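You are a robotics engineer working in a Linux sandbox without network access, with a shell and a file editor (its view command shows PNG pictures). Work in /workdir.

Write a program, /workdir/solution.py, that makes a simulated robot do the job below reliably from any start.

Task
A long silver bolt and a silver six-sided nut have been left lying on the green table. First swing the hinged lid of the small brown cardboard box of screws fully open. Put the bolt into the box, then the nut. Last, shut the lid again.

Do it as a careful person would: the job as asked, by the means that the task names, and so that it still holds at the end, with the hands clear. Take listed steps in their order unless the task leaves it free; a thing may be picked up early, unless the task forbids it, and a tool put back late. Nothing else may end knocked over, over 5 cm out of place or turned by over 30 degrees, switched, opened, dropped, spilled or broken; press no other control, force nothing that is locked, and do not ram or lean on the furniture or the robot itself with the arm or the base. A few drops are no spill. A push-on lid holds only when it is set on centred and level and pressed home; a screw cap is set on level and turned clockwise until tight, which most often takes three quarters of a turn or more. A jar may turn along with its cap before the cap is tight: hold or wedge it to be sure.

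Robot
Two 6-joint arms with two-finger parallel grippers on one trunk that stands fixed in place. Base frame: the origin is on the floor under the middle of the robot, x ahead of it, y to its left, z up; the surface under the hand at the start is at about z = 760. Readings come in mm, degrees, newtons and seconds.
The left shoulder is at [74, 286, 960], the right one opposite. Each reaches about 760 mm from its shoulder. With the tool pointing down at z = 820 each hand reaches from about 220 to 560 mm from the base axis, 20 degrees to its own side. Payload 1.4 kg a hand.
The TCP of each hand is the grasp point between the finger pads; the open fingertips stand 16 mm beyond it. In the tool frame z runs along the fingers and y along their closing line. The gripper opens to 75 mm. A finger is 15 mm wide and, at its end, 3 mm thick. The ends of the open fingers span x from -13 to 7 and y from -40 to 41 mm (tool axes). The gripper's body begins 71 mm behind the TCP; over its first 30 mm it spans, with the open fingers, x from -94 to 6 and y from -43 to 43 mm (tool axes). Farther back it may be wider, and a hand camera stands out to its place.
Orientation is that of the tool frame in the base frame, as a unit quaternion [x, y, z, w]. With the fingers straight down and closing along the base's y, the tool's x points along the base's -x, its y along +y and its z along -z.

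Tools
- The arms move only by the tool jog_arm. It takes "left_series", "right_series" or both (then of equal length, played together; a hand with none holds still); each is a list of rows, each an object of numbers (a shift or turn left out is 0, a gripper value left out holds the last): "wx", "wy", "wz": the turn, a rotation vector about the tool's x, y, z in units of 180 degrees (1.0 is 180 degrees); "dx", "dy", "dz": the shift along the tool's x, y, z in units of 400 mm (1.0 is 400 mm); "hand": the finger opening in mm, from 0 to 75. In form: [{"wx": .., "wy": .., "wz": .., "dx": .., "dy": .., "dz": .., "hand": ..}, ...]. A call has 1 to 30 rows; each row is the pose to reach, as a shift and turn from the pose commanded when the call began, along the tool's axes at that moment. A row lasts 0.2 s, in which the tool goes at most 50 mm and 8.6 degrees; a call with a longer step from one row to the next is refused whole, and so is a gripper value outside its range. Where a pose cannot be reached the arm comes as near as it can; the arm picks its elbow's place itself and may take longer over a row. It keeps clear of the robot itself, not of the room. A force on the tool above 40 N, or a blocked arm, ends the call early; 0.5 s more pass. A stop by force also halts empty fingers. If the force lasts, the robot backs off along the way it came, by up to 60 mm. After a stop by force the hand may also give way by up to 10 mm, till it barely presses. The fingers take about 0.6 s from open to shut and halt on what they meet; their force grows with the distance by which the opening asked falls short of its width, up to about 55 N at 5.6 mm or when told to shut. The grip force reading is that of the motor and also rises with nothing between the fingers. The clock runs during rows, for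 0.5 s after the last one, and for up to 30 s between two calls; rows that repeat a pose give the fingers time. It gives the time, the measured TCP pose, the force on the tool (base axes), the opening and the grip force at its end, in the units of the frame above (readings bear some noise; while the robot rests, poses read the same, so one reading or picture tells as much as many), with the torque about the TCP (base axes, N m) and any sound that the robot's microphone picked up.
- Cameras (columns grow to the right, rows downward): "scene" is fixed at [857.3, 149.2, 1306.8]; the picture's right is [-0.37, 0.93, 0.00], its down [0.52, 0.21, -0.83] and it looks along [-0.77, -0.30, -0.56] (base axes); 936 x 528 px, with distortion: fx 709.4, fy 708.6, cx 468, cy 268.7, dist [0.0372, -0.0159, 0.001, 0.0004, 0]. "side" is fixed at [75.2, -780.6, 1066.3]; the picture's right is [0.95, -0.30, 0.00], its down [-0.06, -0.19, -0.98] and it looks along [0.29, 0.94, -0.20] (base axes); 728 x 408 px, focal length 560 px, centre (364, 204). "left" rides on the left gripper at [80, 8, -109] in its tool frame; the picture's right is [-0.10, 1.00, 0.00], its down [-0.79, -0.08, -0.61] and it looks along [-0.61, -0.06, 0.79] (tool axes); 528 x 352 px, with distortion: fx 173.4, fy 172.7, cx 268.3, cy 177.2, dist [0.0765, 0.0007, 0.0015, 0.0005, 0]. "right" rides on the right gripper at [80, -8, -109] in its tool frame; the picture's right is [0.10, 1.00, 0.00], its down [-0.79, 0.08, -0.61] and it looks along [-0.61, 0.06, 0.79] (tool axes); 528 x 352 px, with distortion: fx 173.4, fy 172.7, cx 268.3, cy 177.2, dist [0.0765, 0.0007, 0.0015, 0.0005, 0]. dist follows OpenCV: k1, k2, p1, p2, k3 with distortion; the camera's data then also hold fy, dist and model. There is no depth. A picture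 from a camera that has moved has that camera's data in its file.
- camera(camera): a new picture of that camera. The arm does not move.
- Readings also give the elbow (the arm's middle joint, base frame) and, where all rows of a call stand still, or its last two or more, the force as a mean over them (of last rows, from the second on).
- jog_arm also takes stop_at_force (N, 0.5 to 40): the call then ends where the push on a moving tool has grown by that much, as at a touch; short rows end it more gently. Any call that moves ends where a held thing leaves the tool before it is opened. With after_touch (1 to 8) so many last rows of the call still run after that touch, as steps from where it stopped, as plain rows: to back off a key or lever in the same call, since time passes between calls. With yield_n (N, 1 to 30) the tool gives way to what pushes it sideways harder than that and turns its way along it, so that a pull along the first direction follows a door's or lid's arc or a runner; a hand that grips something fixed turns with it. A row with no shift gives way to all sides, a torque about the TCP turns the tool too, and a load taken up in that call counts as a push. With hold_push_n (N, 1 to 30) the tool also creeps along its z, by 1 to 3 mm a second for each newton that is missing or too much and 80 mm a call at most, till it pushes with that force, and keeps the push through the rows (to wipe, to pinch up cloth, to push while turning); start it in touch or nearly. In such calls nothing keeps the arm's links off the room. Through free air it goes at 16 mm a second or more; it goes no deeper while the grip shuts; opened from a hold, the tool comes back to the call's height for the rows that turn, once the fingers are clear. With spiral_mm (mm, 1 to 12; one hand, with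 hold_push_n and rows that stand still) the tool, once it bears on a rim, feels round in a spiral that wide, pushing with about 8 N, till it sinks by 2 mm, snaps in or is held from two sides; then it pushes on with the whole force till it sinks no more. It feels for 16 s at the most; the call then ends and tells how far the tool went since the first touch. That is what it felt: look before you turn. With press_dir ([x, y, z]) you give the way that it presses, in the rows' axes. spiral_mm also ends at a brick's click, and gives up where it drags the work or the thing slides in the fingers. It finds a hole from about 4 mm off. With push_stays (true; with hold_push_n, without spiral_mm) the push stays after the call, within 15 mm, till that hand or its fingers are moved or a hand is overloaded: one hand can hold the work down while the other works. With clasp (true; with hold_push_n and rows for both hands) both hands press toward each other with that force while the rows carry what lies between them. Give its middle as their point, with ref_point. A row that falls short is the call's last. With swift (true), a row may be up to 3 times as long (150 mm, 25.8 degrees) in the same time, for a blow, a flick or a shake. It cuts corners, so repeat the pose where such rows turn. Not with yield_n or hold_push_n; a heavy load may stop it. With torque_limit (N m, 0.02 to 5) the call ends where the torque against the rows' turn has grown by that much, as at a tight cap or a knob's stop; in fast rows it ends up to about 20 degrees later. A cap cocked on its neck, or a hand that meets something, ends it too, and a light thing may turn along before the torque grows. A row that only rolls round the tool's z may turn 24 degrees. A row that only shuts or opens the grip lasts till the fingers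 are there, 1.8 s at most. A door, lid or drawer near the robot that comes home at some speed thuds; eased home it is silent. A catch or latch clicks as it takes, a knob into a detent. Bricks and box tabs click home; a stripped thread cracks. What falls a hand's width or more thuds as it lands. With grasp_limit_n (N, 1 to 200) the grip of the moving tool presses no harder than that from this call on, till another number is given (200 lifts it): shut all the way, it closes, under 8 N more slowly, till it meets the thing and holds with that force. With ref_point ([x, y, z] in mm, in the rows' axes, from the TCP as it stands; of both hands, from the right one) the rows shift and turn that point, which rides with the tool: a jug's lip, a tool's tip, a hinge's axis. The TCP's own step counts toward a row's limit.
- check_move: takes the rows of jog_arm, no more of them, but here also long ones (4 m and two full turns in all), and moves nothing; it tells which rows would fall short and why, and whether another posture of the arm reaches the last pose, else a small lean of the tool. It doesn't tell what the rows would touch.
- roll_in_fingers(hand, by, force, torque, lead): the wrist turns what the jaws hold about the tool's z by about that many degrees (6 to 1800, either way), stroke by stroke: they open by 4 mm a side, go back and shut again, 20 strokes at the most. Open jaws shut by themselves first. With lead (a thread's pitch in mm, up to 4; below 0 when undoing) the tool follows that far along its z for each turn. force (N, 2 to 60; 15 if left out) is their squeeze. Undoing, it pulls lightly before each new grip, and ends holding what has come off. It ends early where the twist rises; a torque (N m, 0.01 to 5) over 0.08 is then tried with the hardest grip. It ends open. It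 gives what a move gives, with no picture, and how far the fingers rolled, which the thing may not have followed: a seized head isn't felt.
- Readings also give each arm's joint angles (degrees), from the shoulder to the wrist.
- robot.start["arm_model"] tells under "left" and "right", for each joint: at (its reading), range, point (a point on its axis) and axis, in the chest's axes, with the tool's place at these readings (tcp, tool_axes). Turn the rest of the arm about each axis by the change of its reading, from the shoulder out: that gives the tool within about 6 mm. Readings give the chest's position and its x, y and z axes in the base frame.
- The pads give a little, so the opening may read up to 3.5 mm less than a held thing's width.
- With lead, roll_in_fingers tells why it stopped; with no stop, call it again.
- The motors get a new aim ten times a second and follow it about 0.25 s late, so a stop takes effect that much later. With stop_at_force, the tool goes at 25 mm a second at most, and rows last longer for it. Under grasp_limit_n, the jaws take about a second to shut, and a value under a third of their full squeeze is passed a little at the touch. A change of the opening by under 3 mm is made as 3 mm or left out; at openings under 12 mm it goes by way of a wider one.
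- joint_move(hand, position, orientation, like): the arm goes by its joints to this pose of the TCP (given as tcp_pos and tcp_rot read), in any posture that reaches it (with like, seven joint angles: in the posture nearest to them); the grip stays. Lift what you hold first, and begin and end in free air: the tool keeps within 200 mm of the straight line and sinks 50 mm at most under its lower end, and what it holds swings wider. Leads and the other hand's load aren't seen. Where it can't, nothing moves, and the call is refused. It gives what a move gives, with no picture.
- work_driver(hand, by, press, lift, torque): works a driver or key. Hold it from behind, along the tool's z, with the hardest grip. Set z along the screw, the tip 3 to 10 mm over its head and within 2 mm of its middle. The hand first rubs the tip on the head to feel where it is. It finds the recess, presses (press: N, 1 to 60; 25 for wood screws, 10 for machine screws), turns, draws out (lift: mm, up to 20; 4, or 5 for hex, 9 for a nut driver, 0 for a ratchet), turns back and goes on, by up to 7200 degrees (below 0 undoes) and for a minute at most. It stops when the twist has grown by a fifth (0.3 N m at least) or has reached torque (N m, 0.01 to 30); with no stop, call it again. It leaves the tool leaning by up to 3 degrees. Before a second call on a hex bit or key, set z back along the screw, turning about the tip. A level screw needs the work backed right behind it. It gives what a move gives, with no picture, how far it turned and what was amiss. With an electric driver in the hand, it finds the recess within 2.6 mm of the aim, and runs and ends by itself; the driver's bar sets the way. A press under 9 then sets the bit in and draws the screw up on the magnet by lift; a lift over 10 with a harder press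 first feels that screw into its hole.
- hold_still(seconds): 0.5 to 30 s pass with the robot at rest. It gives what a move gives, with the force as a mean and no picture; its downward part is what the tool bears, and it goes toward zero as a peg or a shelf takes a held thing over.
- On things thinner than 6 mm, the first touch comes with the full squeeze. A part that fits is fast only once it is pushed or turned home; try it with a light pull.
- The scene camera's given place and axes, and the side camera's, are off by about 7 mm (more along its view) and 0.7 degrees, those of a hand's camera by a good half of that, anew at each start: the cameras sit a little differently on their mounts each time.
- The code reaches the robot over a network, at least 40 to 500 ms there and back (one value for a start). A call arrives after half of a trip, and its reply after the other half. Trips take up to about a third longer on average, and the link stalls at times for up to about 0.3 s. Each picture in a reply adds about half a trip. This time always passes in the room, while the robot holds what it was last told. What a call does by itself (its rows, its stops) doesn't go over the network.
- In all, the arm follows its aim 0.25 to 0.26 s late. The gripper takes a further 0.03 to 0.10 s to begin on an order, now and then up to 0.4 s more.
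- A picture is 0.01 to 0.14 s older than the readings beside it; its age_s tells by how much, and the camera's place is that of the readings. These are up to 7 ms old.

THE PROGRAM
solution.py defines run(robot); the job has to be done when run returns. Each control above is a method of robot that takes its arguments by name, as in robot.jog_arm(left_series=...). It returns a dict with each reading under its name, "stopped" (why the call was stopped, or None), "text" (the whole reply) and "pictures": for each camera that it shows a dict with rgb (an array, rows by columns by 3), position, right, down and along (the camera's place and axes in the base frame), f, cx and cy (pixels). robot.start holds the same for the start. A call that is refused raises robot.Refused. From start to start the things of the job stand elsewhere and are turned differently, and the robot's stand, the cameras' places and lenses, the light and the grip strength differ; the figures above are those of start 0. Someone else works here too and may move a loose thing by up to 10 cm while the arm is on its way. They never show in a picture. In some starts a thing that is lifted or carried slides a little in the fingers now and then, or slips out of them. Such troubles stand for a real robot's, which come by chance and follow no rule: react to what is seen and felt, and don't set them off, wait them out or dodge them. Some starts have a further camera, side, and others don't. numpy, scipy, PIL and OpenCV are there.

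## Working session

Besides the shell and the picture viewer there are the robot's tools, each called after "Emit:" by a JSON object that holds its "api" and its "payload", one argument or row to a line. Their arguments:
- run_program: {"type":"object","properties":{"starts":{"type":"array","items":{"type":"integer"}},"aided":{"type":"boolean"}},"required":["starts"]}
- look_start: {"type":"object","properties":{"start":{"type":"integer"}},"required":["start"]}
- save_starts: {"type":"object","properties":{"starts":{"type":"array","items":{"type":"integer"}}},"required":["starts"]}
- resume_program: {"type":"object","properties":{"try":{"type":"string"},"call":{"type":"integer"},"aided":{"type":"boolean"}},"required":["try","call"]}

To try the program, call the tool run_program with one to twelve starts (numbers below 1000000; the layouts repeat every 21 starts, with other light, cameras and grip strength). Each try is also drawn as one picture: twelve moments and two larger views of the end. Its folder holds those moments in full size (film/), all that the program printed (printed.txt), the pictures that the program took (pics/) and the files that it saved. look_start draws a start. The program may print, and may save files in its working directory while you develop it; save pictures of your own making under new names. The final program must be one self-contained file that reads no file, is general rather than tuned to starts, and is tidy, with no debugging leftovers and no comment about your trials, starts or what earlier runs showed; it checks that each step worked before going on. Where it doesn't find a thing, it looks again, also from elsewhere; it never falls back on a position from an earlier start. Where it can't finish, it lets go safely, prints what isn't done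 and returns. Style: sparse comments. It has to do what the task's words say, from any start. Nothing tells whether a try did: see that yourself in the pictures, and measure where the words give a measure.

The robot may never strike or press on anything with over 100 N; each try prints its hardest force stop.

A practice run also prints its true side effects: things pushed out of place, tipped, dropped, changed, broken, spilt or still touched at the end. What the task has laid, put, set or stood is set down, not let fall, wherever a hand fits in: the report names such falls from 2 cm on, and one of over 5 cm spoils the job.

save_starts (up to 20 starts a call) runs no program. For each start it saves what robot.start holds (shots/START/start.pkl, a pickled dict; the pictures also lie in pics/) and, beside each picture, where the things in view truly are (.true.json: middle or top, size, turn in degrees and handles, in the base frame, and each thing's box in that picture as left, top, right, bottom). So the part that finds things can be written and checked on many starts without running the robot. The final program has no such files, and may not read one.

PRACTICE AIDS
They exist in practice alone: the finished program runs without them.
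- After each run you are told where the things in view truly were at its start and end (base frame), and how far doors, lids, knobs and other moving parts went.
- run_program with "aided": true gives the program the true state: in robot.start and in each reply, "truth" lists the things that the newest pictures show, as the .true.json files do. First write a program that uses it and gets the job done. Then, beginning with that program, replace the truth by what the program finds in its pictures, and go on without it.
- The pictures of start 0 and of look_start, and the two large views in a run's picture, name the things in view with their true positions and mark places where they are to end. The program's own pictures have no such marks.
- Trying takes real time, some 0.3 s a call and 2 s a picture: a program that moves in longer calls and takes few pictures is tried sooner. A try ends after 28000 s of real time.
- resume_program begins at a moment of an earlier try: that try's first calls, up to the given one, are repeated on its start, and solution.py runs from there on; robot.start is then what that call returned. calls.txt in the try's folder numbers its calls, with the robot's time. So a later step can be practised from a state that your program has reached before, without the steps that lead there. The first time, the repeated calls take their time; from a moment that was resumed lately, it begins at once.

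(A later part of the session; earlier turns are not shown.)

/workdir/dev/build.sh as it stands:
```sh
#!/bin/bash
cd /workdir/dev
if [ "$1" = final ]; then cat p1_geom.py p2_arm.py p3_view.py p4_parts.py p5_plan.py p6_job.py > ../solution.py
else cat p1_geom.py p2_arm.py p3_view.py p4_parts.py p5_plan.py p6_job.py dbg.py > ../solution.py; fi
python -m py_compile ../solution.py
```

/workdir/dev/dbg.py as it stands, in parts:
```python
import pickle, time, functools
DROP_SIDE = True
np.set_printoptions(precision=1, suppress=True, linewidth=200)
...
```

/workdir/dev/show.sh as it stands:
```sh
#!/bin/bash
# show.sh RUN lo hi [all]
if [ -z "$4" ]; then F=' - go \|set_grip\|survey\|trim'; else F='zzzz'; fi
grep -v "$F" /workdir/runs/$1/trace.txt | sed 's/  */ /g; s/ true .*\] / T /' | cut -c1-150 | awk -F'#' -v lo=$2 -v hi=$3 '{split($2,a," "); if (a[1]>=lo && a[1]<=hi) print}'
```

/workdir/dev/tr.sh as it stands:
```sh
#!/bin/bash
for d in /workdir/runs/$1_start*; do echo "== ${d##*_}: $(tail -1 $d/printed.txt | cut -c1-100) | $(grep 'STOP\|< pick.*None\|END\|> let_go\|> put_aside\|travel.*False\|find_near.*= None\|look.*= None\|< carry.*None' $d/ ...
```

```bash
cd /workdir; cp dev/bak/final_v2.py solution.py; cmp solution.py runs/030_start452/solution.py && cmp solution.py runs/029_start420/solution.py && echo "restored: identical to the tested program"
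```

```text
restored: identical to the tested program
```

View /tmp/a.png

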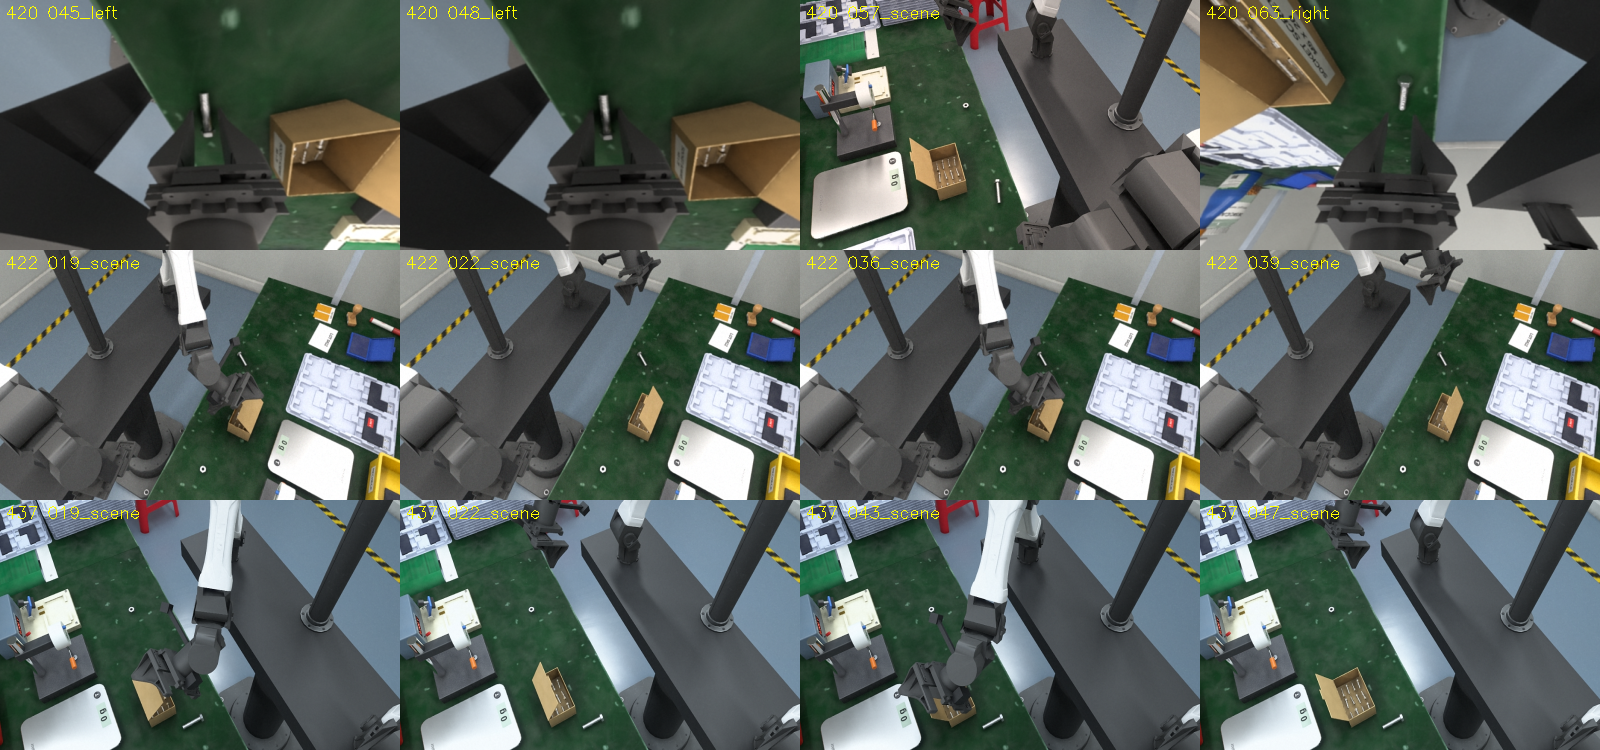

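```bash
cd /workdir/dev; sed -i 's/^DROP_SIDE = True/DROP_SIDE = False/' dbg.py; ./build.sh; sed -n 7,24p ../runs/029_start422/calls.txt | awk '{printf "%s:%s%s ", $1, $2, substr($4,1,1)}'; echo;  sed -n 7,24p ../runs/030_start437/calls.txt | awk '{printf "%s:%s%s ", $1, $2, substr($4,1,1)}'
```

```text
7:20.8j 8:20.8c 9:21.0c 10:22.7j 11:23.5j 12:23.6c 13:23.8c 14:25.4j 15:28.6j 16:28.7c 17:28.9c 18:36.9j 19:37.0c 20:37.2c 21:37.4c 22:37.6c 23:48.4j 24:48.5c 
7:19.9j 8:20.1c 9:20.4c 10:21.9j 11:22.1c 12:22.5c 13:24.2j 14:27.5j 15:27.7c 16:28.1c 17:35.5j 18:35.6c 19:35.9c 20:36.2c 21:36.6c 22:48.1j 23:48.2c 24:48.6c 
```

Emit:
{"api": "run_program", "payload": {
  "starts": [422,437],
  "aided": true
}}

```text
start 422: the program ran to its end; ended at 222 s after 135 calls; force stops 0; side effects: none; picture: runs/032_start422/film.png
truly, at the start (base frame, mm): screw box lid middle [479.0, 50.0, 811.0], turned to -0.0 degrees (shut 0.0, open 115.0); spare bolt middle [388.0, 259.0, 769.0], turned -40.0 degrees; box of screws top [480.0, 50.0, 761.0], turned -90.0 degrees; spare nut middle [427.0, -144.0, 764.0], turned 170.0 degrees; box of screws middle [480.0, 50.0, 785.0], turned -90.0 degrees; gauge zero key middle [619.0, -150.0, 921.0], slid to -0.0 (shut 0.0, open 2.0); orange gauge lifter middle [638.0, -125.0, 828.0], slid to -0.0 (shut 0.0, open 20.0); small steel-top scale tare button middle [614.0, -30.0, 779.0], slid to -0.0 (shut 0.0, open 2.0); thickness gauge middle [675.0, -150.0, 855.0], turned -90.0 degrees
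truly, at the end (base frame, mm): screw box lid middle [479.0, 50.0, 811.0], turned to -0.0 degrees (shut 0.0, open 115.0); box of screws top [480.0, 50.0, 761.0], turned -90.0 degrees; gauge zero key middle [619.0, -150.0, 921.0], slid to -0.0 (shut 0.0, open 2.0); box of screws middle [480.0, 50.0, 785.0], turned -90.0 degrees; orange gauge lifter middle [638.0, -125.0, 828.0], slid to -0.0 (shut 0.0, open 20.0); lot card middle [635.0, 510.0, 760.0], turned -97.0 degrees; thickness gauge middle [675.0, -150.0, 855.0], turned -90.0 degrees; blue tester clamp middle [714.0, -361.0, 816.0], turned to 61.9 degrees (shut 0.0, open 62.0)
truly, parts that move: screw box lid turns from 0 (shut) to 115 (open) degrees: -0 at the start, -0 to 116.4 on the way, -0 at the end; gauge zero key slides from 0 (shut) to 2 (open) mm: -0 at the start, -0 to -0 on the way, -0 at the end; orange gauge lifter slides from 0 (shut) to 20 (open) mm: -0 at the start, -0 to -0 on the way, -0 at the end; small steel-top scale tare button slides from 0 (shut) to 2 (open) mm: -0 at the start, -0 to -0 on the way, -0 at the end; blue tester clamp turns from 0 (shut) to 62 (open) degrees: 61.9 at the start, 61.9 to 61.9 on the way, 61.9 at the end
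Done: the bolt and the nut are in the box, and its lid is shut.

start 437: the program ran to its end; ended at 201 s after 118 calls; force stops 0; side effects: none; picture: runs/032_start437/film.png
truly, at the start (base frame, mm): screw box lid middle [429.0, -50.0, 811.0], turned to -0.0 degrees (shut 0.0, open 115.0); spare bolt middle [366.0, 47.0, 769.0], turned -3.0 degrees; spare nut middle [390.0, -339.0, 764.0], turned 9.0 degrees; gauge zero key middle [569.0, -250.0, 921.0], slid to -0.0 (shut 0.0, open 2.0); box of screws middle [430.0, -50.0, 785.0], turned -90.0 degrees; orange gauge lifter middle [588.0, -225.0, 828.0], slid to -0.0 (shut 0.0, open 20.0); small steel-top scale tare button middle [564.0, -130.0, 779.0], slid to -0.0 (shut 0.0, open 2.0); thickness gauge middle [625.0, -250.0, 855.0], turned -90.0 degrees
truly, at the end (base frame, mm): screw box lid middle [429.0, -50.0, 811.0], turned to -0.0 degrees (shut 0.0, open 115.0); gauge zero key middle [569.0, -250.0, 921.0], slid to -0.0 (shut 0.0, open 2.0); orange gauge lifter middle [588.0, -225.0, 828.0], slid to -0.0 (shut 0.0, open 20.0); box of screws middle [430.0, -50.0, 785.0], turned -90.0 degrees; lot card middle [585.0, 410.0, 760.0], turned -97.0 degrees; thickness gauge middle [625.0, -250.0, 855.0], turned -90.0 degrees; small steel-top scale tare button middle [564.0, -130.0, 779.0], slid to -0.0 (shut 0.0, open 2.0); insulating tape strip middle [552.0, 515.0, 763.0], turned -90.0 degrees; tape liner plate middle [563.0, 538.0, 761.0], turned -90.0 degrees; insulating tape strip middle [552.0, 561.0, 763.0], turned -90.0 degrees; blue tester clamp middle [664.0, -461.0, 816.0], turned to 61.9 degrees (shut 0.0, open 62.0); tester power switch middle [687.0, -378.0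, 801.0], turned to 22.0 degrees (shut -22.0, open 22.0)
truly, parts that move: screw box lid turns from 0 (shut) to 115 (open) degrees: -0 at the start, -0 to 116.4 on the way, -0 at the end; gauge zero key slides from 0 (shut) to 2 (open) mm: -0 at the start, -0 to -0 on the way, -0 at the end; orange gauge lifter slides from 0 (shut) to 20 (open) mm: -0 at the start, -0 to -0 on the way, -0 at the end; small steel-top scale tare button slides from 0 (shut) to 2 (open) mm: -0 at the start, -0 to -0 on the way, -0 at the end; blue tester clamp turns from 0 (shut) to 62 (open) degrees: 61.9 at the start, 61.9 to 61.9 on the way, 61.9 at the end; tester power switch turns from -22 (shut) to 22 (open) degrees: 22 at the start, 22 to 22 on the way, 22 at the end
Done: the bolt and the nut are in the box, and its lid is shut.
```

```bash
cd /workdir/dev; cp bak/final_v2.py ../solution.py; ./tr.sh 032 | cut -c1-300; for s in 422 437; do ./show.sh 032_start$s 6 45 | grep -v "take_stock\|grasp_for" | head -24; done
```

```text
== start422: Done: the bolt and the nut are in the box, and its lid is shut. | #84 < pick = None |#135 END worst screw 7.0 [('bolt', [480.0, 65.0, 770.0], -94.0, 0), ('nut', [482.0, 18.0, 769.0], -148.0, 25)]| lifts 2 lowers 1
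== start437: Done: the bolt and the nut are in the box, and its lid is shut. | #118 END worst screw 7.0 [('bolt', [431.0, -41.0, 770.0], 90.0, 0), ('nut', [428.0, -85.0, 769.0], 25.0, 27)]| lifts 2 lowers 1
 5.5 #6 - look scene side right left = [scene,side,right,left] box [480.3 49. 0.2] lid 0.3 T -0.0 (4.9s)
 5.5 #6 > lift_lid 
 5.5 #6 - plan_opening . . 0.34 = Move(-0.5 left yaw -90 pitch 0 roll 55 end [544.2 49.2 869.8]) 
 19.1 #7 - travel left [ 52.3 33.2 121. -12.6 132.3 -52.5] 75.00 = True 
 19.1 #9 - look left scene = [left,scene] box [482.7 47.3 0.2] lid 0.1 T -0.0 
 22.8 #14 - look left scene = [left,scene] box [482.9 47.2 0.2] lid 0.3 T -0.0 
 28.0 #18 - look left scene = [left,scene] box [484.3 46.9 -0. ] lid 3.7 T 48.3 (2.6s)
 28.0 #18 < lift_lid = None 
 35.9 #19 - travel left [ -7.3 -21.1 126.5 48. 82.5 -14.3] 75.00 = True 
 35.9 #23 - look scene side right left = [scene,side,right,left] box [484.7 46.4 0.2] lid 55.2 T 57.3 (6.1s)
 35.9 #23 > lift_lid 
 35.9 #23 - plan_opening . . 55.24 = Move(-0.5 left yaw -90 pitch 0 roll 55 end [548.6 46.7 869.8]) 
 47.9 #24 - travel left [ 49.3 25.1 111.7 4.2 130.2 -55.5] 75.00 = True 
 47.9 #26 - look left scene = [left,scene] box [485. 46.2 0.2] lid 56.1 T 57.3 
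 52.5 #32 - look left scene = [left,scene] box [485.5 45.9 0.2] lid 58.3 T 57.3 
 55.6 #36 - look left scene = [left,scene] box [486. 45.8 0.3] lid 58.1 T 57.3 (3.1s)
 62.1 #41 - look left scene = [left,scene,side,right] box [487.2 46.8 0.2] lid 102.5 T 103.6 (10.3s)
 74.3 #44 - look left scene = [left,scene] box [487.7 46.4 0.3] lid 114.7 T 116.4 
 76.4 #45 < lift_lid = None 
 5.8 #6 - look scene side right left = [scene,side,right,left] box [422.6 -50.9 0. ] lid 0.5 T -0.0 (4.8s)
 5.8 #6 > lift_lid 
 5.8 #6 - plan_opening . . 0.51 = Move(-0.5 right yaw 90 pitch 0 roll -55 end [486.5 -50.9 869.8]) 
 19.0 #7 - travel right [ 59.2 28. 127.8 -11.6 134.6 -44.7] 75.00 = True 
 19.0 #9 - look right scene = [right,scene] box [423.9 -50.4 0.1] lid 0.3 T -0.0 
 22.7 #14 - look right scene = [right,scene] box [424. -50.3 0.1] lid 0.3 T -0.0 
 28.4 #18 - look right scene = [right,scene] box [424. -50.1 -0. ] lid 4.2 T 46.9 (2.6s)
 28.4 #18 < lift_lid = None 
 36.6 #19 - travel right [ -7.5 -21.8 127.2 45.1 81.6 -14.3] 75.00 = True 
 36.6 #23 - look scene side right left = [scene,side,right,left] box [426.1 -50.2 0. ] lid 60.3 T 61.0 (6.1s)
 36.6 #23 > lift_lid 
 36.6 #23 - plan_opening . . 60.27 = Move(-0.5 right yaw 90 pitch 0 roll -55 end [490. -50.2 869.8]) 
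 49.2 #24 - travel right [ 55.6 17.5 120.2 3.9 132.7 -48.6] 75.00 = True 
 49.2 #26 - look right scene = [right,scene] box [426.6 -50.3 0.1] lid 60.3 T 61.0 
 51.5 #29 - look right scene = [right,scene] box [426.6 -49.7 0. ] lid 61.4 T 61.0 
 54.9 #33 - look right scene = [right,scene] box [426.9 -49.5 -0.1] lid 61.4 T 61.0 (3.5s)
 62.3 #36 - look right scene = [right,scene] box [427.5 -49.2 -0.1] lid 101.3 T 102.3 (2.7s)
 67.4 #39 - look right scene = [right,scene] box [428. -48.9 -0.2] lid 115.3 T 116.4 
 69.9 #40 < lift_lid = None 
 74.8 #41 - travel right [ -7.4 -21.8 127.5 45.4 81.2 -13.8] 75.00 = True 
 74.8 #45 - look scene side right left = [scene,side,right,left] box [427.6 -49.8 -0.1] lid 116.7 T 116.4 (6.0s)
 74.8 #45 > pick bolt .
```

```bash
cd /workdir; cmp solution.py runs/030_start452/solution.py && echo same; wc -l solution.py dev/p*.py; cat dev/build.sh
```

```text
same
  1532 solution.py
   257 dev/p1_geom.py
   118 dev/p2_arm.py
   282 dev/p3_view.py
   141 dev/p4_parts.py
   306 dev/p5_plan.py
   428 dev/p6_job.py
     8 dev/pics.py
  3072 total
#!/bin/bash
cd /workdir/dev
if [ "$1" = final ]; then cat p1_geom.py p2_arm.py p3_view.py p4_parts.py p5_plan.py p6_job.py > ../solution.py
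else cat p1_geom.py p2_arm.py p3_view.py p4_parts.py p5_plan.py p6_job.py dbg.py > ../solution.py; fi
python -m py_compile ../solution.py
```

```bash
cd /workdir; cat dev/p6_job.py
```

```text
class Job:
    def __init__(self, robot):
        self.robot, self.belief = robot, Belief()
        self.belief.add("box", [30, 30, 10])
        self.belief.add("lid", [2])
        self.arms = {side: Arm(robot, side, self.belief) for side in SIDES}
        self.room = Room(self.belief)
        self.cameras = sorted(robot.start["pictures"], key=lambda name: name in SIDES)
        self.known = False
        self.sightings = []
        self.empty = []  # places where a closer look found no part
        self.holder = None
        self.inside = {}  # the parts in the box, and their places along it
        self.todo = ["open the lid", "put in the bolt", "put in the nut", "shut the lid"]
        self.doubts = []

    # Seeing

    def view(self, name, picture=None):
        arm = self.arms.get(name)
        view = View(name, picture or self.robot.camera(camera=name)["pictures"][name], self.belief, arm)
        if arm and arm is not self.holder and arm.calibrated < 2:
            arm.calibrated += fit_fingers(view)
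        return view

    def look(self, *names, lid_moved=False):
        """Bring box and lid up to date, with the other cameras too if need be. Returns the views, or None."""
        views = [self.view(name) for name in names]
        angles = LID_ANGLES if lid_moved else [self.belief.lid()]
        if self.known and track_box(views, angles):
            return views
        views += [self.view(name) for name in self.cameras if name not in names]
        yaws = self.belief.get("box")[2] + np.arange(-30, 31, 15) if self.known else range(-180, 180, 15)
        if not (self.known and track_box(views, LID_ANGLES) or find_box(views, yaws, angles)
                or not lid_moved and find_box(views, yaws, LID_ANGLES)):
            return None
        self.known = True
        return views

    def take_stock(self, views):
        """Note where there is room, and where the parts that are still out lie."""
        for view in views:
            self.room.remember(view)
            self.sightings += find_parts(view)
        for part in (BOLT, NUT):
            mine = [s for s in self.sightings
                    if s.part is part and (s.whole or all(norm(s.centre - place) > 20 for place in self.empty))]
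            if mine and part not in self.inside:
                self.room.parts[part] = likeliest(mine)

    def on_table(self, part):
        """Where the part lies, if it was seen well."""
        sighting = self.room.parts.get(part)
        return sighting if sighting and sighting.weight >= 0.5 else None

    def survey(self):
        """Step back and look at everything."""
        self.park_both()
        views = self.look(*self.cameras, lid_moved=self.known)
        for arm in self.lookouts() if views is None else ():
            views = self.look(arm.side, lid_moved=True)
            if views:
                self.park(arm)
                break
        if views is None:
            raise Stuck("the box is not in sight")
        self.sightings = [s._replace(weight=0.35) for s in self.room.parts.values()]
        self.take_stock(views)

    def lookouts(self):
        """Take the hands to other viewpoints, one after the other."""
        for arm in self.arms.values():
            for x, y, yaw, pitch in LOOKOUTS:
                for height in (170, 220):
                    q, margin = arm.solve(np.array([x, y * arm.sign, TABLE + height]), aim(yaw * arm.sign, pitch))
                    if margin > 2 and (not self.known or self.room.risk(arm, q, WIDE, lid=self.belief.lid()) < 0.3):
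                        self.travel(arm, q, WIDE)
                        yield arm
                        break
            self.park(arm)

    def persist(self, find):
        """Look from other places too, until find() gives something."""
        result = find()
        for arm in () if result else self.lookouts():
            self.take_stock([self.view(arm.side)])
            result = find()
            if result:
                break
        return result

    def peer(self, part):
        """Look into the box. Returns whether the part was seen there."""
        move = plan_peering(self.room, self.arms.values(), self.belief.lid())
        views = move and self.begin(move, NUT.opening) and self.look(move.arm.side)
        found = find_in_box(views[0]) if views else {}
        if part in found:
            self.inside[part] = found[part]
        return part in found

    # Moving

    def travel(self, arm, goal, grip, load=None, skip=None):
        """Returns whether the arm got there."""
        way = [goal]
        if self.known:
            opening = max(grip, arm.opening)
            way = plan_travel(self.room, arm, goal, opening, lid=self.belief.lid(), load=load, skip=skip, margin=18.0)
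        stopped = arm.follow(way, 35.0 if load is None else 20.0, grip)
        if not stopped:
            arm.trim()
        elif load is None or arm.opening > 5:
            self.room.blocked[arm.side].append(arm.q)
        return not stopped and norm(arm.pose()[0] - arm.pose(goal)[0]) < 20

    def park(self, arm):
        q, _ = arm.solve(np.array([320.0, 315.0 * arm.sign, TABLE + 190]), aim(-10 * arm.sign, 30))
        for _ in range(2):
            if abs(arm.q - q).max() > 6:
                self.travel(arm, q, WIDE)

    def park_both(self):
        for arm in self.arms.values():
            self.park(arm)

    def begin(self, move, grip, **conditions):
        """Bring the move's arm to its first point, with the other arm out of the way."""
        for arm in self.arms.values():
            if arm is not move.arm:
                self.park(arm)
        return self.travel(move.arm, move.arm.solve(move.way[0], move.R, move.in_tool)[0], grip, **conditions)

    def sweep(self, move, points, step=10.0):
        arm = move.arm
        q, margin = arm.solve(np.array(points), np.array([move.R] * len(points)), move.in_tool, arm.q)
        return margin.min() > 0 and not arm.follow(q, step)

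    def box_stayed(self, arm):
        """Look again. Returns how far the box has shifted, or None if that calls for a new plan."""
        before, lid = self.belief.get("box"), self.belief.lid()
        seen = self.look(arm.side, "scene")
        change = self.belief.get("box") - before
        if seen and norm(change[:2]) < 10 and abs(change[2]) < 5 and abs(self.belief.lid() - lid) < 8:
            return np.append(change[:2], 0)
        return None

    # The lid

    def open_lid(self):
        for _ in range(6):
            if self.belief.lid() > LID_OPEN - 4:
                return
            self.lift_lid()
            self.survey()
        raise Stuck("the lid does not open")

    def lift_lid(self):
        belief = self.belief
        move = self.persist(lambda: plan_opening(self.room, self.arms.values(), belief.lid()))
        if move is None:
            raise Stuck("the lid's tab is out of reach")
        arm, start = move.arm, 0 if belief.lid() < 23 else belief.lid() - 15
        if not self.begin(move, WIDE):
            return
        shift = np.zeros(3)
        for point, within in zip(move.way[1:3], (1.5, None)):
            change = self.box_stayed(arm)
            if change is None:
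                return
            shift += change
            arm.go(point + shift, move.R, move.in_tool, step=7.0, within=within)
        for end in (50, 104):
            if end > start:
                if not (self.sweep(move, belief.from_box(opening_arc(start, end)))
                        and self.look(arm.side, "scene", lid_moved=True) and belief.lid() > end - 20):
                    return
                start = end
        for _ in range(3):
            rest = LID_OPEN - belief.lid()
            if rest < 1.5:
                break
            push = belief.from_box(on_lid(66, LID_OPEN + 0.5)) - belief.from_box(on_lid(66, belief.lid()))
            arm.go(arm.point(move.in_tool) + push, move.R, move.in_tool, step=4.0)
            belief.reset("lid", belief.lid() + rest / 2, 5.0)
            self.look(arm.side, "scene")
        self.sweep(move, [belief.from_box(on_lid(72, 80))])

    def shut_lid(self):
        for _ in range(6):
            if self.belief.lid() < 2.5:
                return
            self.lower_lid()
            self.survey()
        raise Stuck("the lid does not shut")

    def lower_lid(self):
        move = self.persist(lambda: plan_shutting(self.room, self.arms.values(), self.belief.lid()))
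        if move is None:
            raise Stuck("the lid is out of reach")
        arm = move.arm
        shift = self.box_stayed(arm) if self.begin(move, WIDE) else None
        if shift is None:
            return
        way = move.way + shift
        arm.go(way[0], move.R, move.in_tool, step=8.0, within=3.0)
        if self.sweep(move, way[1:-1], 7.0) and self.sweep(move, [way[-1] - 3 * UP], 1.0):
            self.belief.reset("lid", 0.0, 5.0)
        self.sweep(move, [way[-1] + 40 * UP], 15.0)

    # The parts

    def drop_for(self, arm, part, pitch):
        lid = self.belief.lid() if self.belief.lid() > 100 else LID_OPEN
        nut = self.room.parts.get(NUT)
        other = 34 if nut and nut.centre[1] > self.belief.get("box")[1] else -34
        return plan_drop(self.room, arm, part, pitch, lid, self.inside.get(BOLT, other))

    def grasp_for_box(self, part):
        return plan_grasp(self.room, self.arms.values(), self.room.parts[part], max(self.belief.lid(), LID_OPEN),
                          lambda arm, pitch: self.drop_for(arm, part, pitch))

    def grasp_for_shift(self, part):
        return plan_grasp(self.room, self.arms.values(), self.room.parts[part], self.belief.lid(),
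                          lambda arm, pitch: plan_shift(self.room, arm, part, pitch))

    def locate(self, part):
        self.persist(lambda: self.on_table(part) and self.room.parts[part].whole)
        return self.room.parts.get(part)

    def hover(self, part, plan):
        """Bring a hand over a part. Returns the move that will take it, or None."""
        for _ in range(4):
            move = plan(part)
            if move is None:
                return None
            views = self.begin(move, part.opening) and self.look(move.arm.side, "scene")
            if not views:
                break
            self.room.remember(views[0])
            before = self.room.parts.pop(part)
            sighting = find_near(views[0], before)
            if sighting is None:
                self.empty.append(before.centre)
                break
            self.room.parts[part] = sighting
            twist = twist_between(before, sighting)
            if norm(sighting.centre - before.centre) < 6 and abs(twist) < 8:
                R = rot("z", twist) @ move.R
                margin = move.arm.solve(np.array(move.way), R, move.in_tool, move.arm.q)[1]
                return move._replace(R=R) if margin.min() > 2 else move
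        self.room.failed[part].append(move.R)
        return None

    def descend(self, part, move):
        """Lower the fingers around the part, keeping it in view. Returns where it lies, or None."""
        arm, R, target = move.arm, move.R, self.room.parts[part]
        for height in (24, 6):
            if arm.go(grasp_spot(target, R, move.pitch) + way_up(R) * height, R, move.in_tool, step=10.0, within=1.8):
                return None
            view = self.view(arm.side)
            sighting = find_near(view, target)
            if norm(sighting.centre - target.centre) > 12 if sighting else is_gone(view, target):
                return None
            target = sighting if sighting and sighting.whole else target
        return target

    def touch_down(self, move, target):
        """Stand the fingertips on the table, with the part in their middle."""
        arm, R, pad = move.arm, move.R, move.in_tool
        goal, rise = grasp_spot(target, R, move.pitch), 0.0
        for attempt in range(3):
            if attempt:
                arm.go(goal + way_up(R) * (7 + max(rise, 0)), R, pad, step=5.0, within=1.8)
            arm.go(goal - 5 * UP, R, pad, step=5.0)
            view = self.view(arm.side)
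            view.mask_hand(spare=2)
            sighting = find_near(view, target)
            if not sighting or not sighting.whole:
                return
            # The touch tells the table's height, and so how far along its line of sight the part lies.
            rise = np.clip(arm.point(pad)[2] - tip_drop(R, pad, arm.opening) - TABLE, -6, 6)
            sight = view.pose()[0] - sighting.centre
            miss = (grasp_spot(sighting, R, move.pitch) + sight * rise / sight[2] - arm.point(pad)) * [1, 1, 0]
            if norm(miss @ R * [1, 0.5, 1]) < target.part.slack or norm(miss) > 12:
                return
            goal = goal + miss

    def pick(self, part, plan):
        """Take a part off the table. Returns the move that did it, or None."""
        move = self.hover(part, plan)
        if move is None:
            return None
        arm, R, pad = move.arm, move.R, move.in_tool
        target = self.descend(part, move)
        if target is None:
            self.room.failed[part].append(R)
            arm.go(move.way[0], R, pad)
            return None
        self.touch_down(move, target)
        spot = arm.point(pad)
        # A leaning hand has to sink as its fingers close, or the upper one passes over the part.
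        arm.go(spot - 3 * UP, R, pad, step=3.0, grip=part.width + 7)
        arm.set_grip(0)
        self.holder = arm
        arm.go(spot + way_up(R) * 30, R, pad, step=8.0)
        if self.holds(part):
            del self.room.parts[part]
            return move
        self.room.failed[part].append(R)
        self.let_go()
        return None

    def holds(self, part):
        return self.holder is not None and 5 < self.holder.opening < part.width + 5

    def let_go(self):
        """Open the hand that is shut, with what it may hold lowered first."""
        arm, self.holder = self.holder, None
        if arm is None:
            return
        tip, R = arm.point(), arm.pose()[1]
        if arm.opening > 3:
            arm.go(np.array([*tip[:2], TABLE + 1]), R, step=6.0, stop_at_force=15)
        arm.set_grip(arm.opening + 10)
        arm.go(tip + UP * max(TABLE + 60 - tip[2], 0), R)

    def set_down(self, part, move, shift=0.0):
        """Lower the part along the move's way, let it go if it got there, and rise. Returns whether it did."""
        arm, way = move.arm, np.array(move.way) + shift
        for k, point in enumerate(way):
            if arm.go(point, move.R, move.in_tool, step=8.0, within=None if k else 2.5) or not self.holds(part):
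                break
        down = self.holds(part) and norm(arm.point(move.in_tool) - way[-1]) < 15
        if down:
            arm.set_grip(arm.opening + 8)
            self.holder = None
        arm.go(way[0], move.R, move.in_tool, step=10.0)
        return down

    def put_aside(self, part, grasp):
        """Lay the held part where it can be taken with the lid open."""
        move = self.holds(part) and plan_shift(self.room, grasp.arm, part, grasp.pitch)
        if move and self.begin(move, 0, load=load_balls(part, grasp.pitch)):
            self.set_down(part, move)
        self.let_go()

    def carry_to_box(self, part, grasp):
        """Returns where along the box the part was set down, or None."""
        for _ in range(4):
            move = self.holds(part) and self.drop_for(grasp.arm, part, grasp.pitch)
            if not move:
                break
            arrived = self.begin(move, 0, load=load_balls(part, grasp.pitch))
            shift = self.box_stayed(grasp.arm)
            if arrived and shift is not None and self.holds(part) and self.set_down(part, move, shift):
                origin, R = self.belief.box()
                return (move.way[-1] + shift - origin) @ R[:, 1]
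        self.put_aside(part, grasp)
        return None

    def clear_the_way(self):
        """Move the parts that would be hard to take beside the open lid."""
        for part in (BOLT, NUT):
            for _ in range(6):
                if part in self.inside or not self.locate(part):
                    break
                direct = self.grasp_for_box(part)
                if direct and (direct.cost < 7 or direct.cost < 2 + (self.grasp_for_shift(part) or direct).cost):
                    break
                if not self.persist(lambda: self.grasp_for_shift(part)):
                    break
                grasp = self.pick(part, self.grasp_for_shift)
                if grasp:
                    self.put_aside(part, grasp)
                self.survey()

    def put_in(self, part):
        lifted = False
        for _ in range(12):
            self.open_lid()
            if lifted and not self.on_table(part) and self.peer(part):
                return
            if not self.locate(part):
                if not lifted:
                    raise Stuck(f"the {part.name} is not in sight")
                self.doubts.append(f"The {part.name} slipped from the fingers and was not seen again.")
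                return
            if not self.grasp_for_box(part):
                if not self.grasp_for_shift(part):
                    self.shut_lid()
                    if not self.persist(lambda: self.grasp_for_box(part) or self.grasp_for_shift(part)):
                        raise Stuck(f"the {part.name} is out of reach")
                self.clear_the_way()
                continue
            grasp = self.pick(part, self.grasp_for_box)
            lifted = lifted or grasp is not None
            place = self.carry_to_box(part, grasp) if grasp else None
            seen = place is not None and self.peer(part)
            self.survey()
            if seen or place is not None and not self.on_table(part):
                self.inside.setdefault(part, place)
                self.room.parts.pop(part, None)
                return
        raise Stuck(f"the {part.name} could not be brought into the box")

    def work(self):
        views = [self.view(name, picture) for name, picture in self.robot.start["pictures"].items()]
        self.known = find_box(sorted(views, key=lambda view: view.name != "scene"), range(-180, 180, 15), [0])
        if self.known:
            self.take_stock(views)
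        self.survey()
        self.clear_the_way()
        for step in (self.open_lid, lambda: self.put_in(BOLT), lambda: self.put_in(NUT), self.shut_lid):
            step()
            self.todo.pop(0)


def run(robot):
    job = Job(robot)
    try:
        job.work()
        print(*job.doubts or ["Done: the bolt and the nut are in the box, and its lid is shut."])
    except (Stuck, robot.Refused) as trouble:
        print(f"Not done: {', '.join(job.todo)} ({trouble}).", *job.doubts)
        job.let_go()
        job.park_both()
```

```bash
cd /workdir; cat dev/p3_view.py
```

```text
class View:
    """A picture, its colour classes and its camera's pose."""

    def __init__(self, name, picture, belief, arm=None):
        self.name, self.belief, self.arm = name, belief, arm
        self.rgb = picture["rgb"].astype(np.float32)
        self.given = np.array(picture["position"], float), self.axes_of(picture)
        self.focal = np.array([picture["f"], picture.get("fy", picture["f"])])
        self.centre = np.array([picture["cx"], picture["cy"]])
        self.dist = np.array(picture.get("dist", np.zeros(5)), float)
        self.smooth = cv2.GaussianBlur(self.rgb, (0, 0), 0.8)
        r, g, b = np.moveaxis(self.smooth + 4, 2, 0)
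        self.brown = ramp(b / g, 0.91, 0.85) * ramp(b / g, 0.42, 0.52)
        self.brown *= ramp(r / g, 0.9, 0.99) * ramp(r / g, 1.55, 1.42)
        self.green = ramp(g / np.maximum(r, b), 1.04, 1.12)
        self.hidden = np.zeros(g.shape, np.float32)
        self.unknowns = [name + " camera"]
        if arm:
            self.q, self.opening = arm.q, arm.opening
            self.unknowns += [name + " joints", name + " play"]
            self.mask_hand()
        elif self.unknowns[0] not in belief.index:
            belief.add(self.unknowns[0], [7, 7, 7, 0.6, 0.6, 0.6])

    @staticmethod
    def axes_of(picture):
        return Rotation.from_matrix([picture["right"], picture["down"], picture["along"]]).as_matrix()

    def pose(self, x=None):
        if self.arm:
            (p, R), (eye, axes) = self.arm.pose(self.q, x), self.arm.mount(x)
            return p + R @ eye, axes @ R.T
        error = self.belief.get(self.name + " camera", x)
        return self.given[0] + error[:3], self.given[1] @ turn(error[3:]).T

    def pose_to_box(self, x=None):
        (eye, axes), (origin, R) = self.pose(x), self.belief.box(x)
        return (eye - origin) @ R, axes @ R

    def pixels(self, points, pose):
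        local = (points - pose[0]) @ pose[1].T
        depth = np.maximum(local[..., 2], 0.2 * norm(local) + 1e-6)
        x, y = local[..., 0] / depth, local[..., 1] / depth
        k1, k2, p1, p2, _ = self.dist
        r2 = x * x + y * y
        radial = 1 + np.minimum(r2, 4) * (k1 + k2 * np.minimum(r2, 4))
        bent = [x * radial + 2 * p1 * x * y + p2 * (r2 + 2 * x * x),
                y * radial + p1 * (r2 + 2 * y * y) + 2 * p2 * x * y]
        return np.stack(bent, -1) * self.focal + self.centre

    def ground(self, u, height):
        """Where the rays through pixels meet the plane at this height over the table."""
        flat = cv2.undistortPoints(((u - self.centre) / self.focal).reshape(-1, 1, 2), np.eye(3), self.dist)
        eye, axes = self.pose()
        rays = np.c_[flat[:, 0], np.ones(len(flat))] @ axes
        return eye + rays * (TABLE + height - eye[2]) / np.minimum(rays[:, 2:], -1e-3)

    def visible(self, u):
        inside = (u > 3).all(-1) & (u < np.array(self.green.shape[::-1]) - 4).all(-1)
        return inside & (sample(self.hidden, u) < 0.5)

    def fill(self, shapes, pose):
        mask = np.zeros(self.green.shape, np.uint8)
        for shape in shapes:
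            corners = np.rint(np.clip(self.pixels(shape, pose), -2000, 2000) * 16).astype(np.int32)
            cv2.fillConvexPoly(mask, cv2.convexHull(corners), 1, shift=4)
        return mask

    def mask_hand(self, spare=4):
        shapes = [block_corners(*block) for block in HAND_BLOCKS]
        for side in (1, -1):
            rings = [[[x, side * (self.opening / 2 + y), z] for x in (front, 8) for y in (0, thick)]
                     for z, front, thick in FINGER_SLICES]
            shapes += [np.array(a + b) for a, b in zip(rings, rings[1:])]
        mask = self.fill(shapes, self.arm.mount())
        self.hidden = cv2.dilate(mask, square(2 * spare + 1)).astype(np.float32)

    def box_mask(self, x=None, angle=None):
        quads = box_quads(self.belief.lid(x) if angle is None else angle)
        return self.fill(np.concatenate([quads, (quads + np.roll(quads, 1, 1)) / 2], 1), self.pose_to_box(x))

    def normals(self, points, directions, pose):
        u = self.pixels(points, pose)
        along = self.pixels(points + 0.05 * directions, pose) - u
        return u, along[:, ::-1] * [-1, 1] / (norm(along)[:, None] + 1e-9)


def find_edges(u, normal, reach, contrast):
    """Search along each normal for the strongest edge; gives its pixel and its strength.

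    contrast(inner, before, after, outer) gives the size of the step and how far it is of the right kind.
    """
    steps = np.arange(-reach, reach + 0.1, 0.5)
    line = u[:, None] + steps[:, None] * normal[:, None]
    size, kind = contrast(*(line + d * normal[:, None] for d in (-2.5, -0.7, 0.7, 2.5)))
    score = size * kind * np.exp(-0.3 * (steps / reach) ** 2)
    rows, window = np.arange(len(u)), np.arange(-2, 3)
    best = np.clip(score.argmax(1), 2, len(steps) - 3)
    near = size[rows[:, None], best[:, None] + window] ** 3 + 1e-9
    offset = steps[best] + 0.5 * (near @ window) / near.sum(1)
    return u + offset[:, None] * normal, score[rows, best]


def fit_fingers(view):
    """Learn how the hand camera sits on its mount, from the fingers' outlines."""
    arm, belief = view.arm, view.belief
    points, directions = [], []
    for side in (1, -1):
        outline = FINGER_OUTLINE * [1, side, 1] + [0, side * view.opening / 2, 0]
        for a, b, n in zip(outline, outline[1:], (9, 12, 2, 2, 12)):
            points += [a + (i + 0.5) / n * (b - a) for i in range(n)]
            directions += [side * (b - a) / norm(b - a)] * n
    points, directions = np.array(points), np.array(directions)
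    dark = ramp(view.smooth[..., 1], 140, 110)
    finger = (1 - view.green) * (1 - view.brown) * dark
    chroma = view.smooth @ np.float32([-0.5, 1, -0.5])

    def contrast(inner, before, after, outer):
        size = np.maximum(sample(chroma, after) - sample(chroma, before), 0)
        return size, sample(finger, inner) * sample(view.green * dark, outer)

    def match(x, reach):
        u, normal = view.normals(points, directions, arm.mount(x))
        found, score = find_edges(u, normal, reach, contrast)
        return lambda x: ((view.pixels(points, arm.mount(x)) - found) * normal).sum(1), ramp(score, 1, 3)

    name = arm.side + " camera"
    i = belief.index[name][:3]
    shifts = np.mgrid[-12:13:1.5, -12:13:1.5, -12:13:1.5].reshape(3, -1).T
    normal = view.normals(points, directions, arm.mount())[1]
    u = view.pixels(points - shifts[:, None], arm.mount())
    score = (sample(finger, u - 1.5 * normal) - sample(finger, u + 1.5 * normal)).sum(1)
    score -= 0.3 * (shifts @ np.linalg.inv(belief.P[np.ix_(i, i)]) * shifts).sum(1)
    start = belief.x.copy()
    start[i] += shifts[score.argmax()]
    x, P = belief.fit([name], match, (3, 2, 2), start)
    miss, weight = match(x, 2)
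    good = (weight * (abs(miss(x)) < 0.8)).mean()
    if good > 0.2:
        belief.x, belief.P = x, P
        view.mask_hand()
    return good


def match_box(view, x, reach):
    belief = view.belief
    angle, pose = belief.lid(x), view.pose_to_box(x)
    quads, eye = box_quads(angle), pose[0]
    points, directions = box_edges(angle)
    shown = first_hit(quads, eye, points) > 1 - 2.5 / norm(points - eye)
    points, directions = points[shown], directions[shown]
    u, normal = view.normals(points, directions, pose)
    across = np.cross(directions, points - eye)
    across *= (2 * np.sign(((view.pixels(points + across / 500, pose) - u) * normal).sum(1)) / norm(across))[:, None]
    ahead, behind = (np.isfinite(first_hit(quads, eye, points + d)) for d in (across, -across))
    normal[ahead & ~behind] *= -1
    outline = ahead != behind
    lid = points[:, 2] > BOX[2] + 0.1

    def contrast(inner, before, after, outer):
        size = norm(np.sqrt(sample(view.rgb, after)) - np.sqrt(sample(view.rgb, before)))
        beyond = sample(view.brown, outer)
        return size, sample(view.brown, inner) * np.where(outline[:, None], 1 - beyond, beyond)

    found, score = find_edges(u, normal, reach, contrast)
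    shown = view.visible(found)

    def miss(x):
        swung = (points - HINGE) @ rot("y", belief.lid(x) - angle).T + HINGE
        moved = np.where(lid[:, None], swung, points)
        return ((view.pixels(moved, view.pose_to_box(x)) - found) * normal).sum(1)

    return miss, ramp(score, 0.4, 1.2) * shown * np.where(outline, 1, 0.5), outline & shown


def cover(view, mask, reach):
    """The shift in pixels at which a mask covers the most cardboard, and how much that is."""
    left, top, w, h = cv2.boundingRect(mask)
    if w == 0:
        return np.zeros(2), 0.0
    gain = np.pad((1.4 * view.brown - 0.4 - 0.6 * view.green) * (1 - view.hidden), reach)
    sums = cv2.matchTemplate(gain[top:top + h + 2 * reach, left:left + w + 2 * reach],
                             mask[top:top + h, left:left + w].astype(np.float32), cv2.TM_CCORR)
    _, best, _, where = cv2.minMaxLoc(sums)
    return np.array(where, float) - reach, best


def pixel_reach(view, names, point):
    """How far from its expected pixel a point of the box may show."""
    belief = view.belief
    i = np.concatenate([belief.index[name] for name in names])
    at = view.pixels(point, view.pose_to_box())
    nudges = 0.01 * np.eye(len(belief.x))[i]
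    J = np.array([view.pixels(point, view.pose_to_box(belief.x + nudge)) - at for nudge in nudges]) / 0.01
    return int(np.clip(4 + 3 * np.sqrt(np.diag(J.T @ belief.P[np.ix_(i, i)] @ J).max()), 6, 60))


def fit_box(view):
    """Refine the belief on the box's edges. Returns the share of its outline found."""
    belief = view.belief
    names = view.unknowns + ["box", "lid"]
    middle = np.array([0, 0, BOX[2] / 2])
    shift, _ = cover(view, view.box_mask(), pixel_reach(view, names, middle))
    at = view.pixels(middle, view.pose_to_box()) + shift

    def match_middle(x, reach):
        return lambda x: view.pixels(middle, view.pose_to_box(x)) - at, np.full(2, 0.2)

    def match_outline(x, reach):
        miss, weight, outline = match_box(view, x, reach)
        return miss, weight * outline * 4 / reach

    start, _ = belief.fit(names, match_middle, [1e3])
    best = 0.7, None
    for coarse in ((), (40, 30, 20, 14)) if view.arm else ((),):
        if coarse:
            start, _ = belief.fit(names, match_outline, coarse, start)
        x, P = belief.fit(names, lambda x, reach: match_box(view, x, reach)[:2], (9, 7, 5, 3, 2, 2), start)
        miss, weight, outline = match_box(view, x, 2)
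        good = ((abs(miss(x)) < (1.5 if view.arm else 1.0)) & (weight > 0.3))[outline].sum() / max(outline.sum(), 50)
        if good > best[0] and belief.surprise(x) < 60:
            best = good, (x, P)
        if best[0] > 0.9:
            break
    if best[1] is None:
        return 0.0
    belief.x, belief.P = best[1]
    return best[0]


def search_box(view, yaws, angles):
    """Look for the box among all cardboard-coloured patches of a picture."""
    belief = view.belief
    saved = belief.x.copy(), belief.P.copy()
    patches = cv2.morphologyEx((view.brown * (1 - view.hidden) > 0.5).astype(np.uint8), cv2.MORPH_OPEN, square(3))
    _, _, stats, centres = cv2.connectedComponentsWithStats(patches)
    options = []
    for area, spot in zip(stats[1:, cv2.CC_STAT_AREA], view.ground(centres, 35)[1:]):
        size = area * (norm(spot - view.pose()[0]) / view.focal[0]) ** 2
        if size < 2000 or not (180 < spot[0] < 720 and abs(spot[1]) < 520):
            continue
        for yaw, angle in product(yaws, angles):
            belief.reset("box", [*spot[:2], yaw], [30, 30, 10])
            mask = view.box_mask(angle=angle)
            covered = cover(view, mask, 25)[1]
            options.append((covered / max(mask.sum(), area) - abs(yaw) / 1e4, spot, yaw, angle))
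    for _, spot, yaw, angle in sorted(options, key=lambda o: -o[0])[:4]:
        belief.reset("box", [*spot[:2], yaw], [30, 30, 10])
        belief.reset("lid", angle, 8.0 if len(angles) > 1 else 2.0)
        if fit_box(view):
            return True
    belief.x, belief.P = saved
    return False


def track_box(views, angles):
    """Bring box and lid up to date, trying the given lid angles. Returns whether the box was seen."""
    belief = views[0].belief
    belief.loosen("box", [1.0, 1.0, 0.5])
    saved = belief.x.copy(), belief.P.copy()
    areas = [max(view.box_mask().sum(), 1) for view in views]
    best = -np.inf, saved
    for angle in angles:
        belief.x, belief.P = saved[0].copy(), saved[1].copy()
        belief.reset("lid", angle, 6.0 if len(angles) > 1 else 2.0)
        if max([fit_box(view) for view in views]) > 0.8:
            covered = sum(cover(view, view.box_mask(), 1)[1] / area for view, area in zip(views, areas))
            if covered > best[0]:
                best = covered, (belief.x, belief.P)
    belief.x, belief.P = best[1]
    return best[1] is not saved


def find_box(views, yaws, angles):
    for view in views:
        if search_box(view, yaws, angles):
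            for other in views:
                fit_box(other)
            return True
    return False
```

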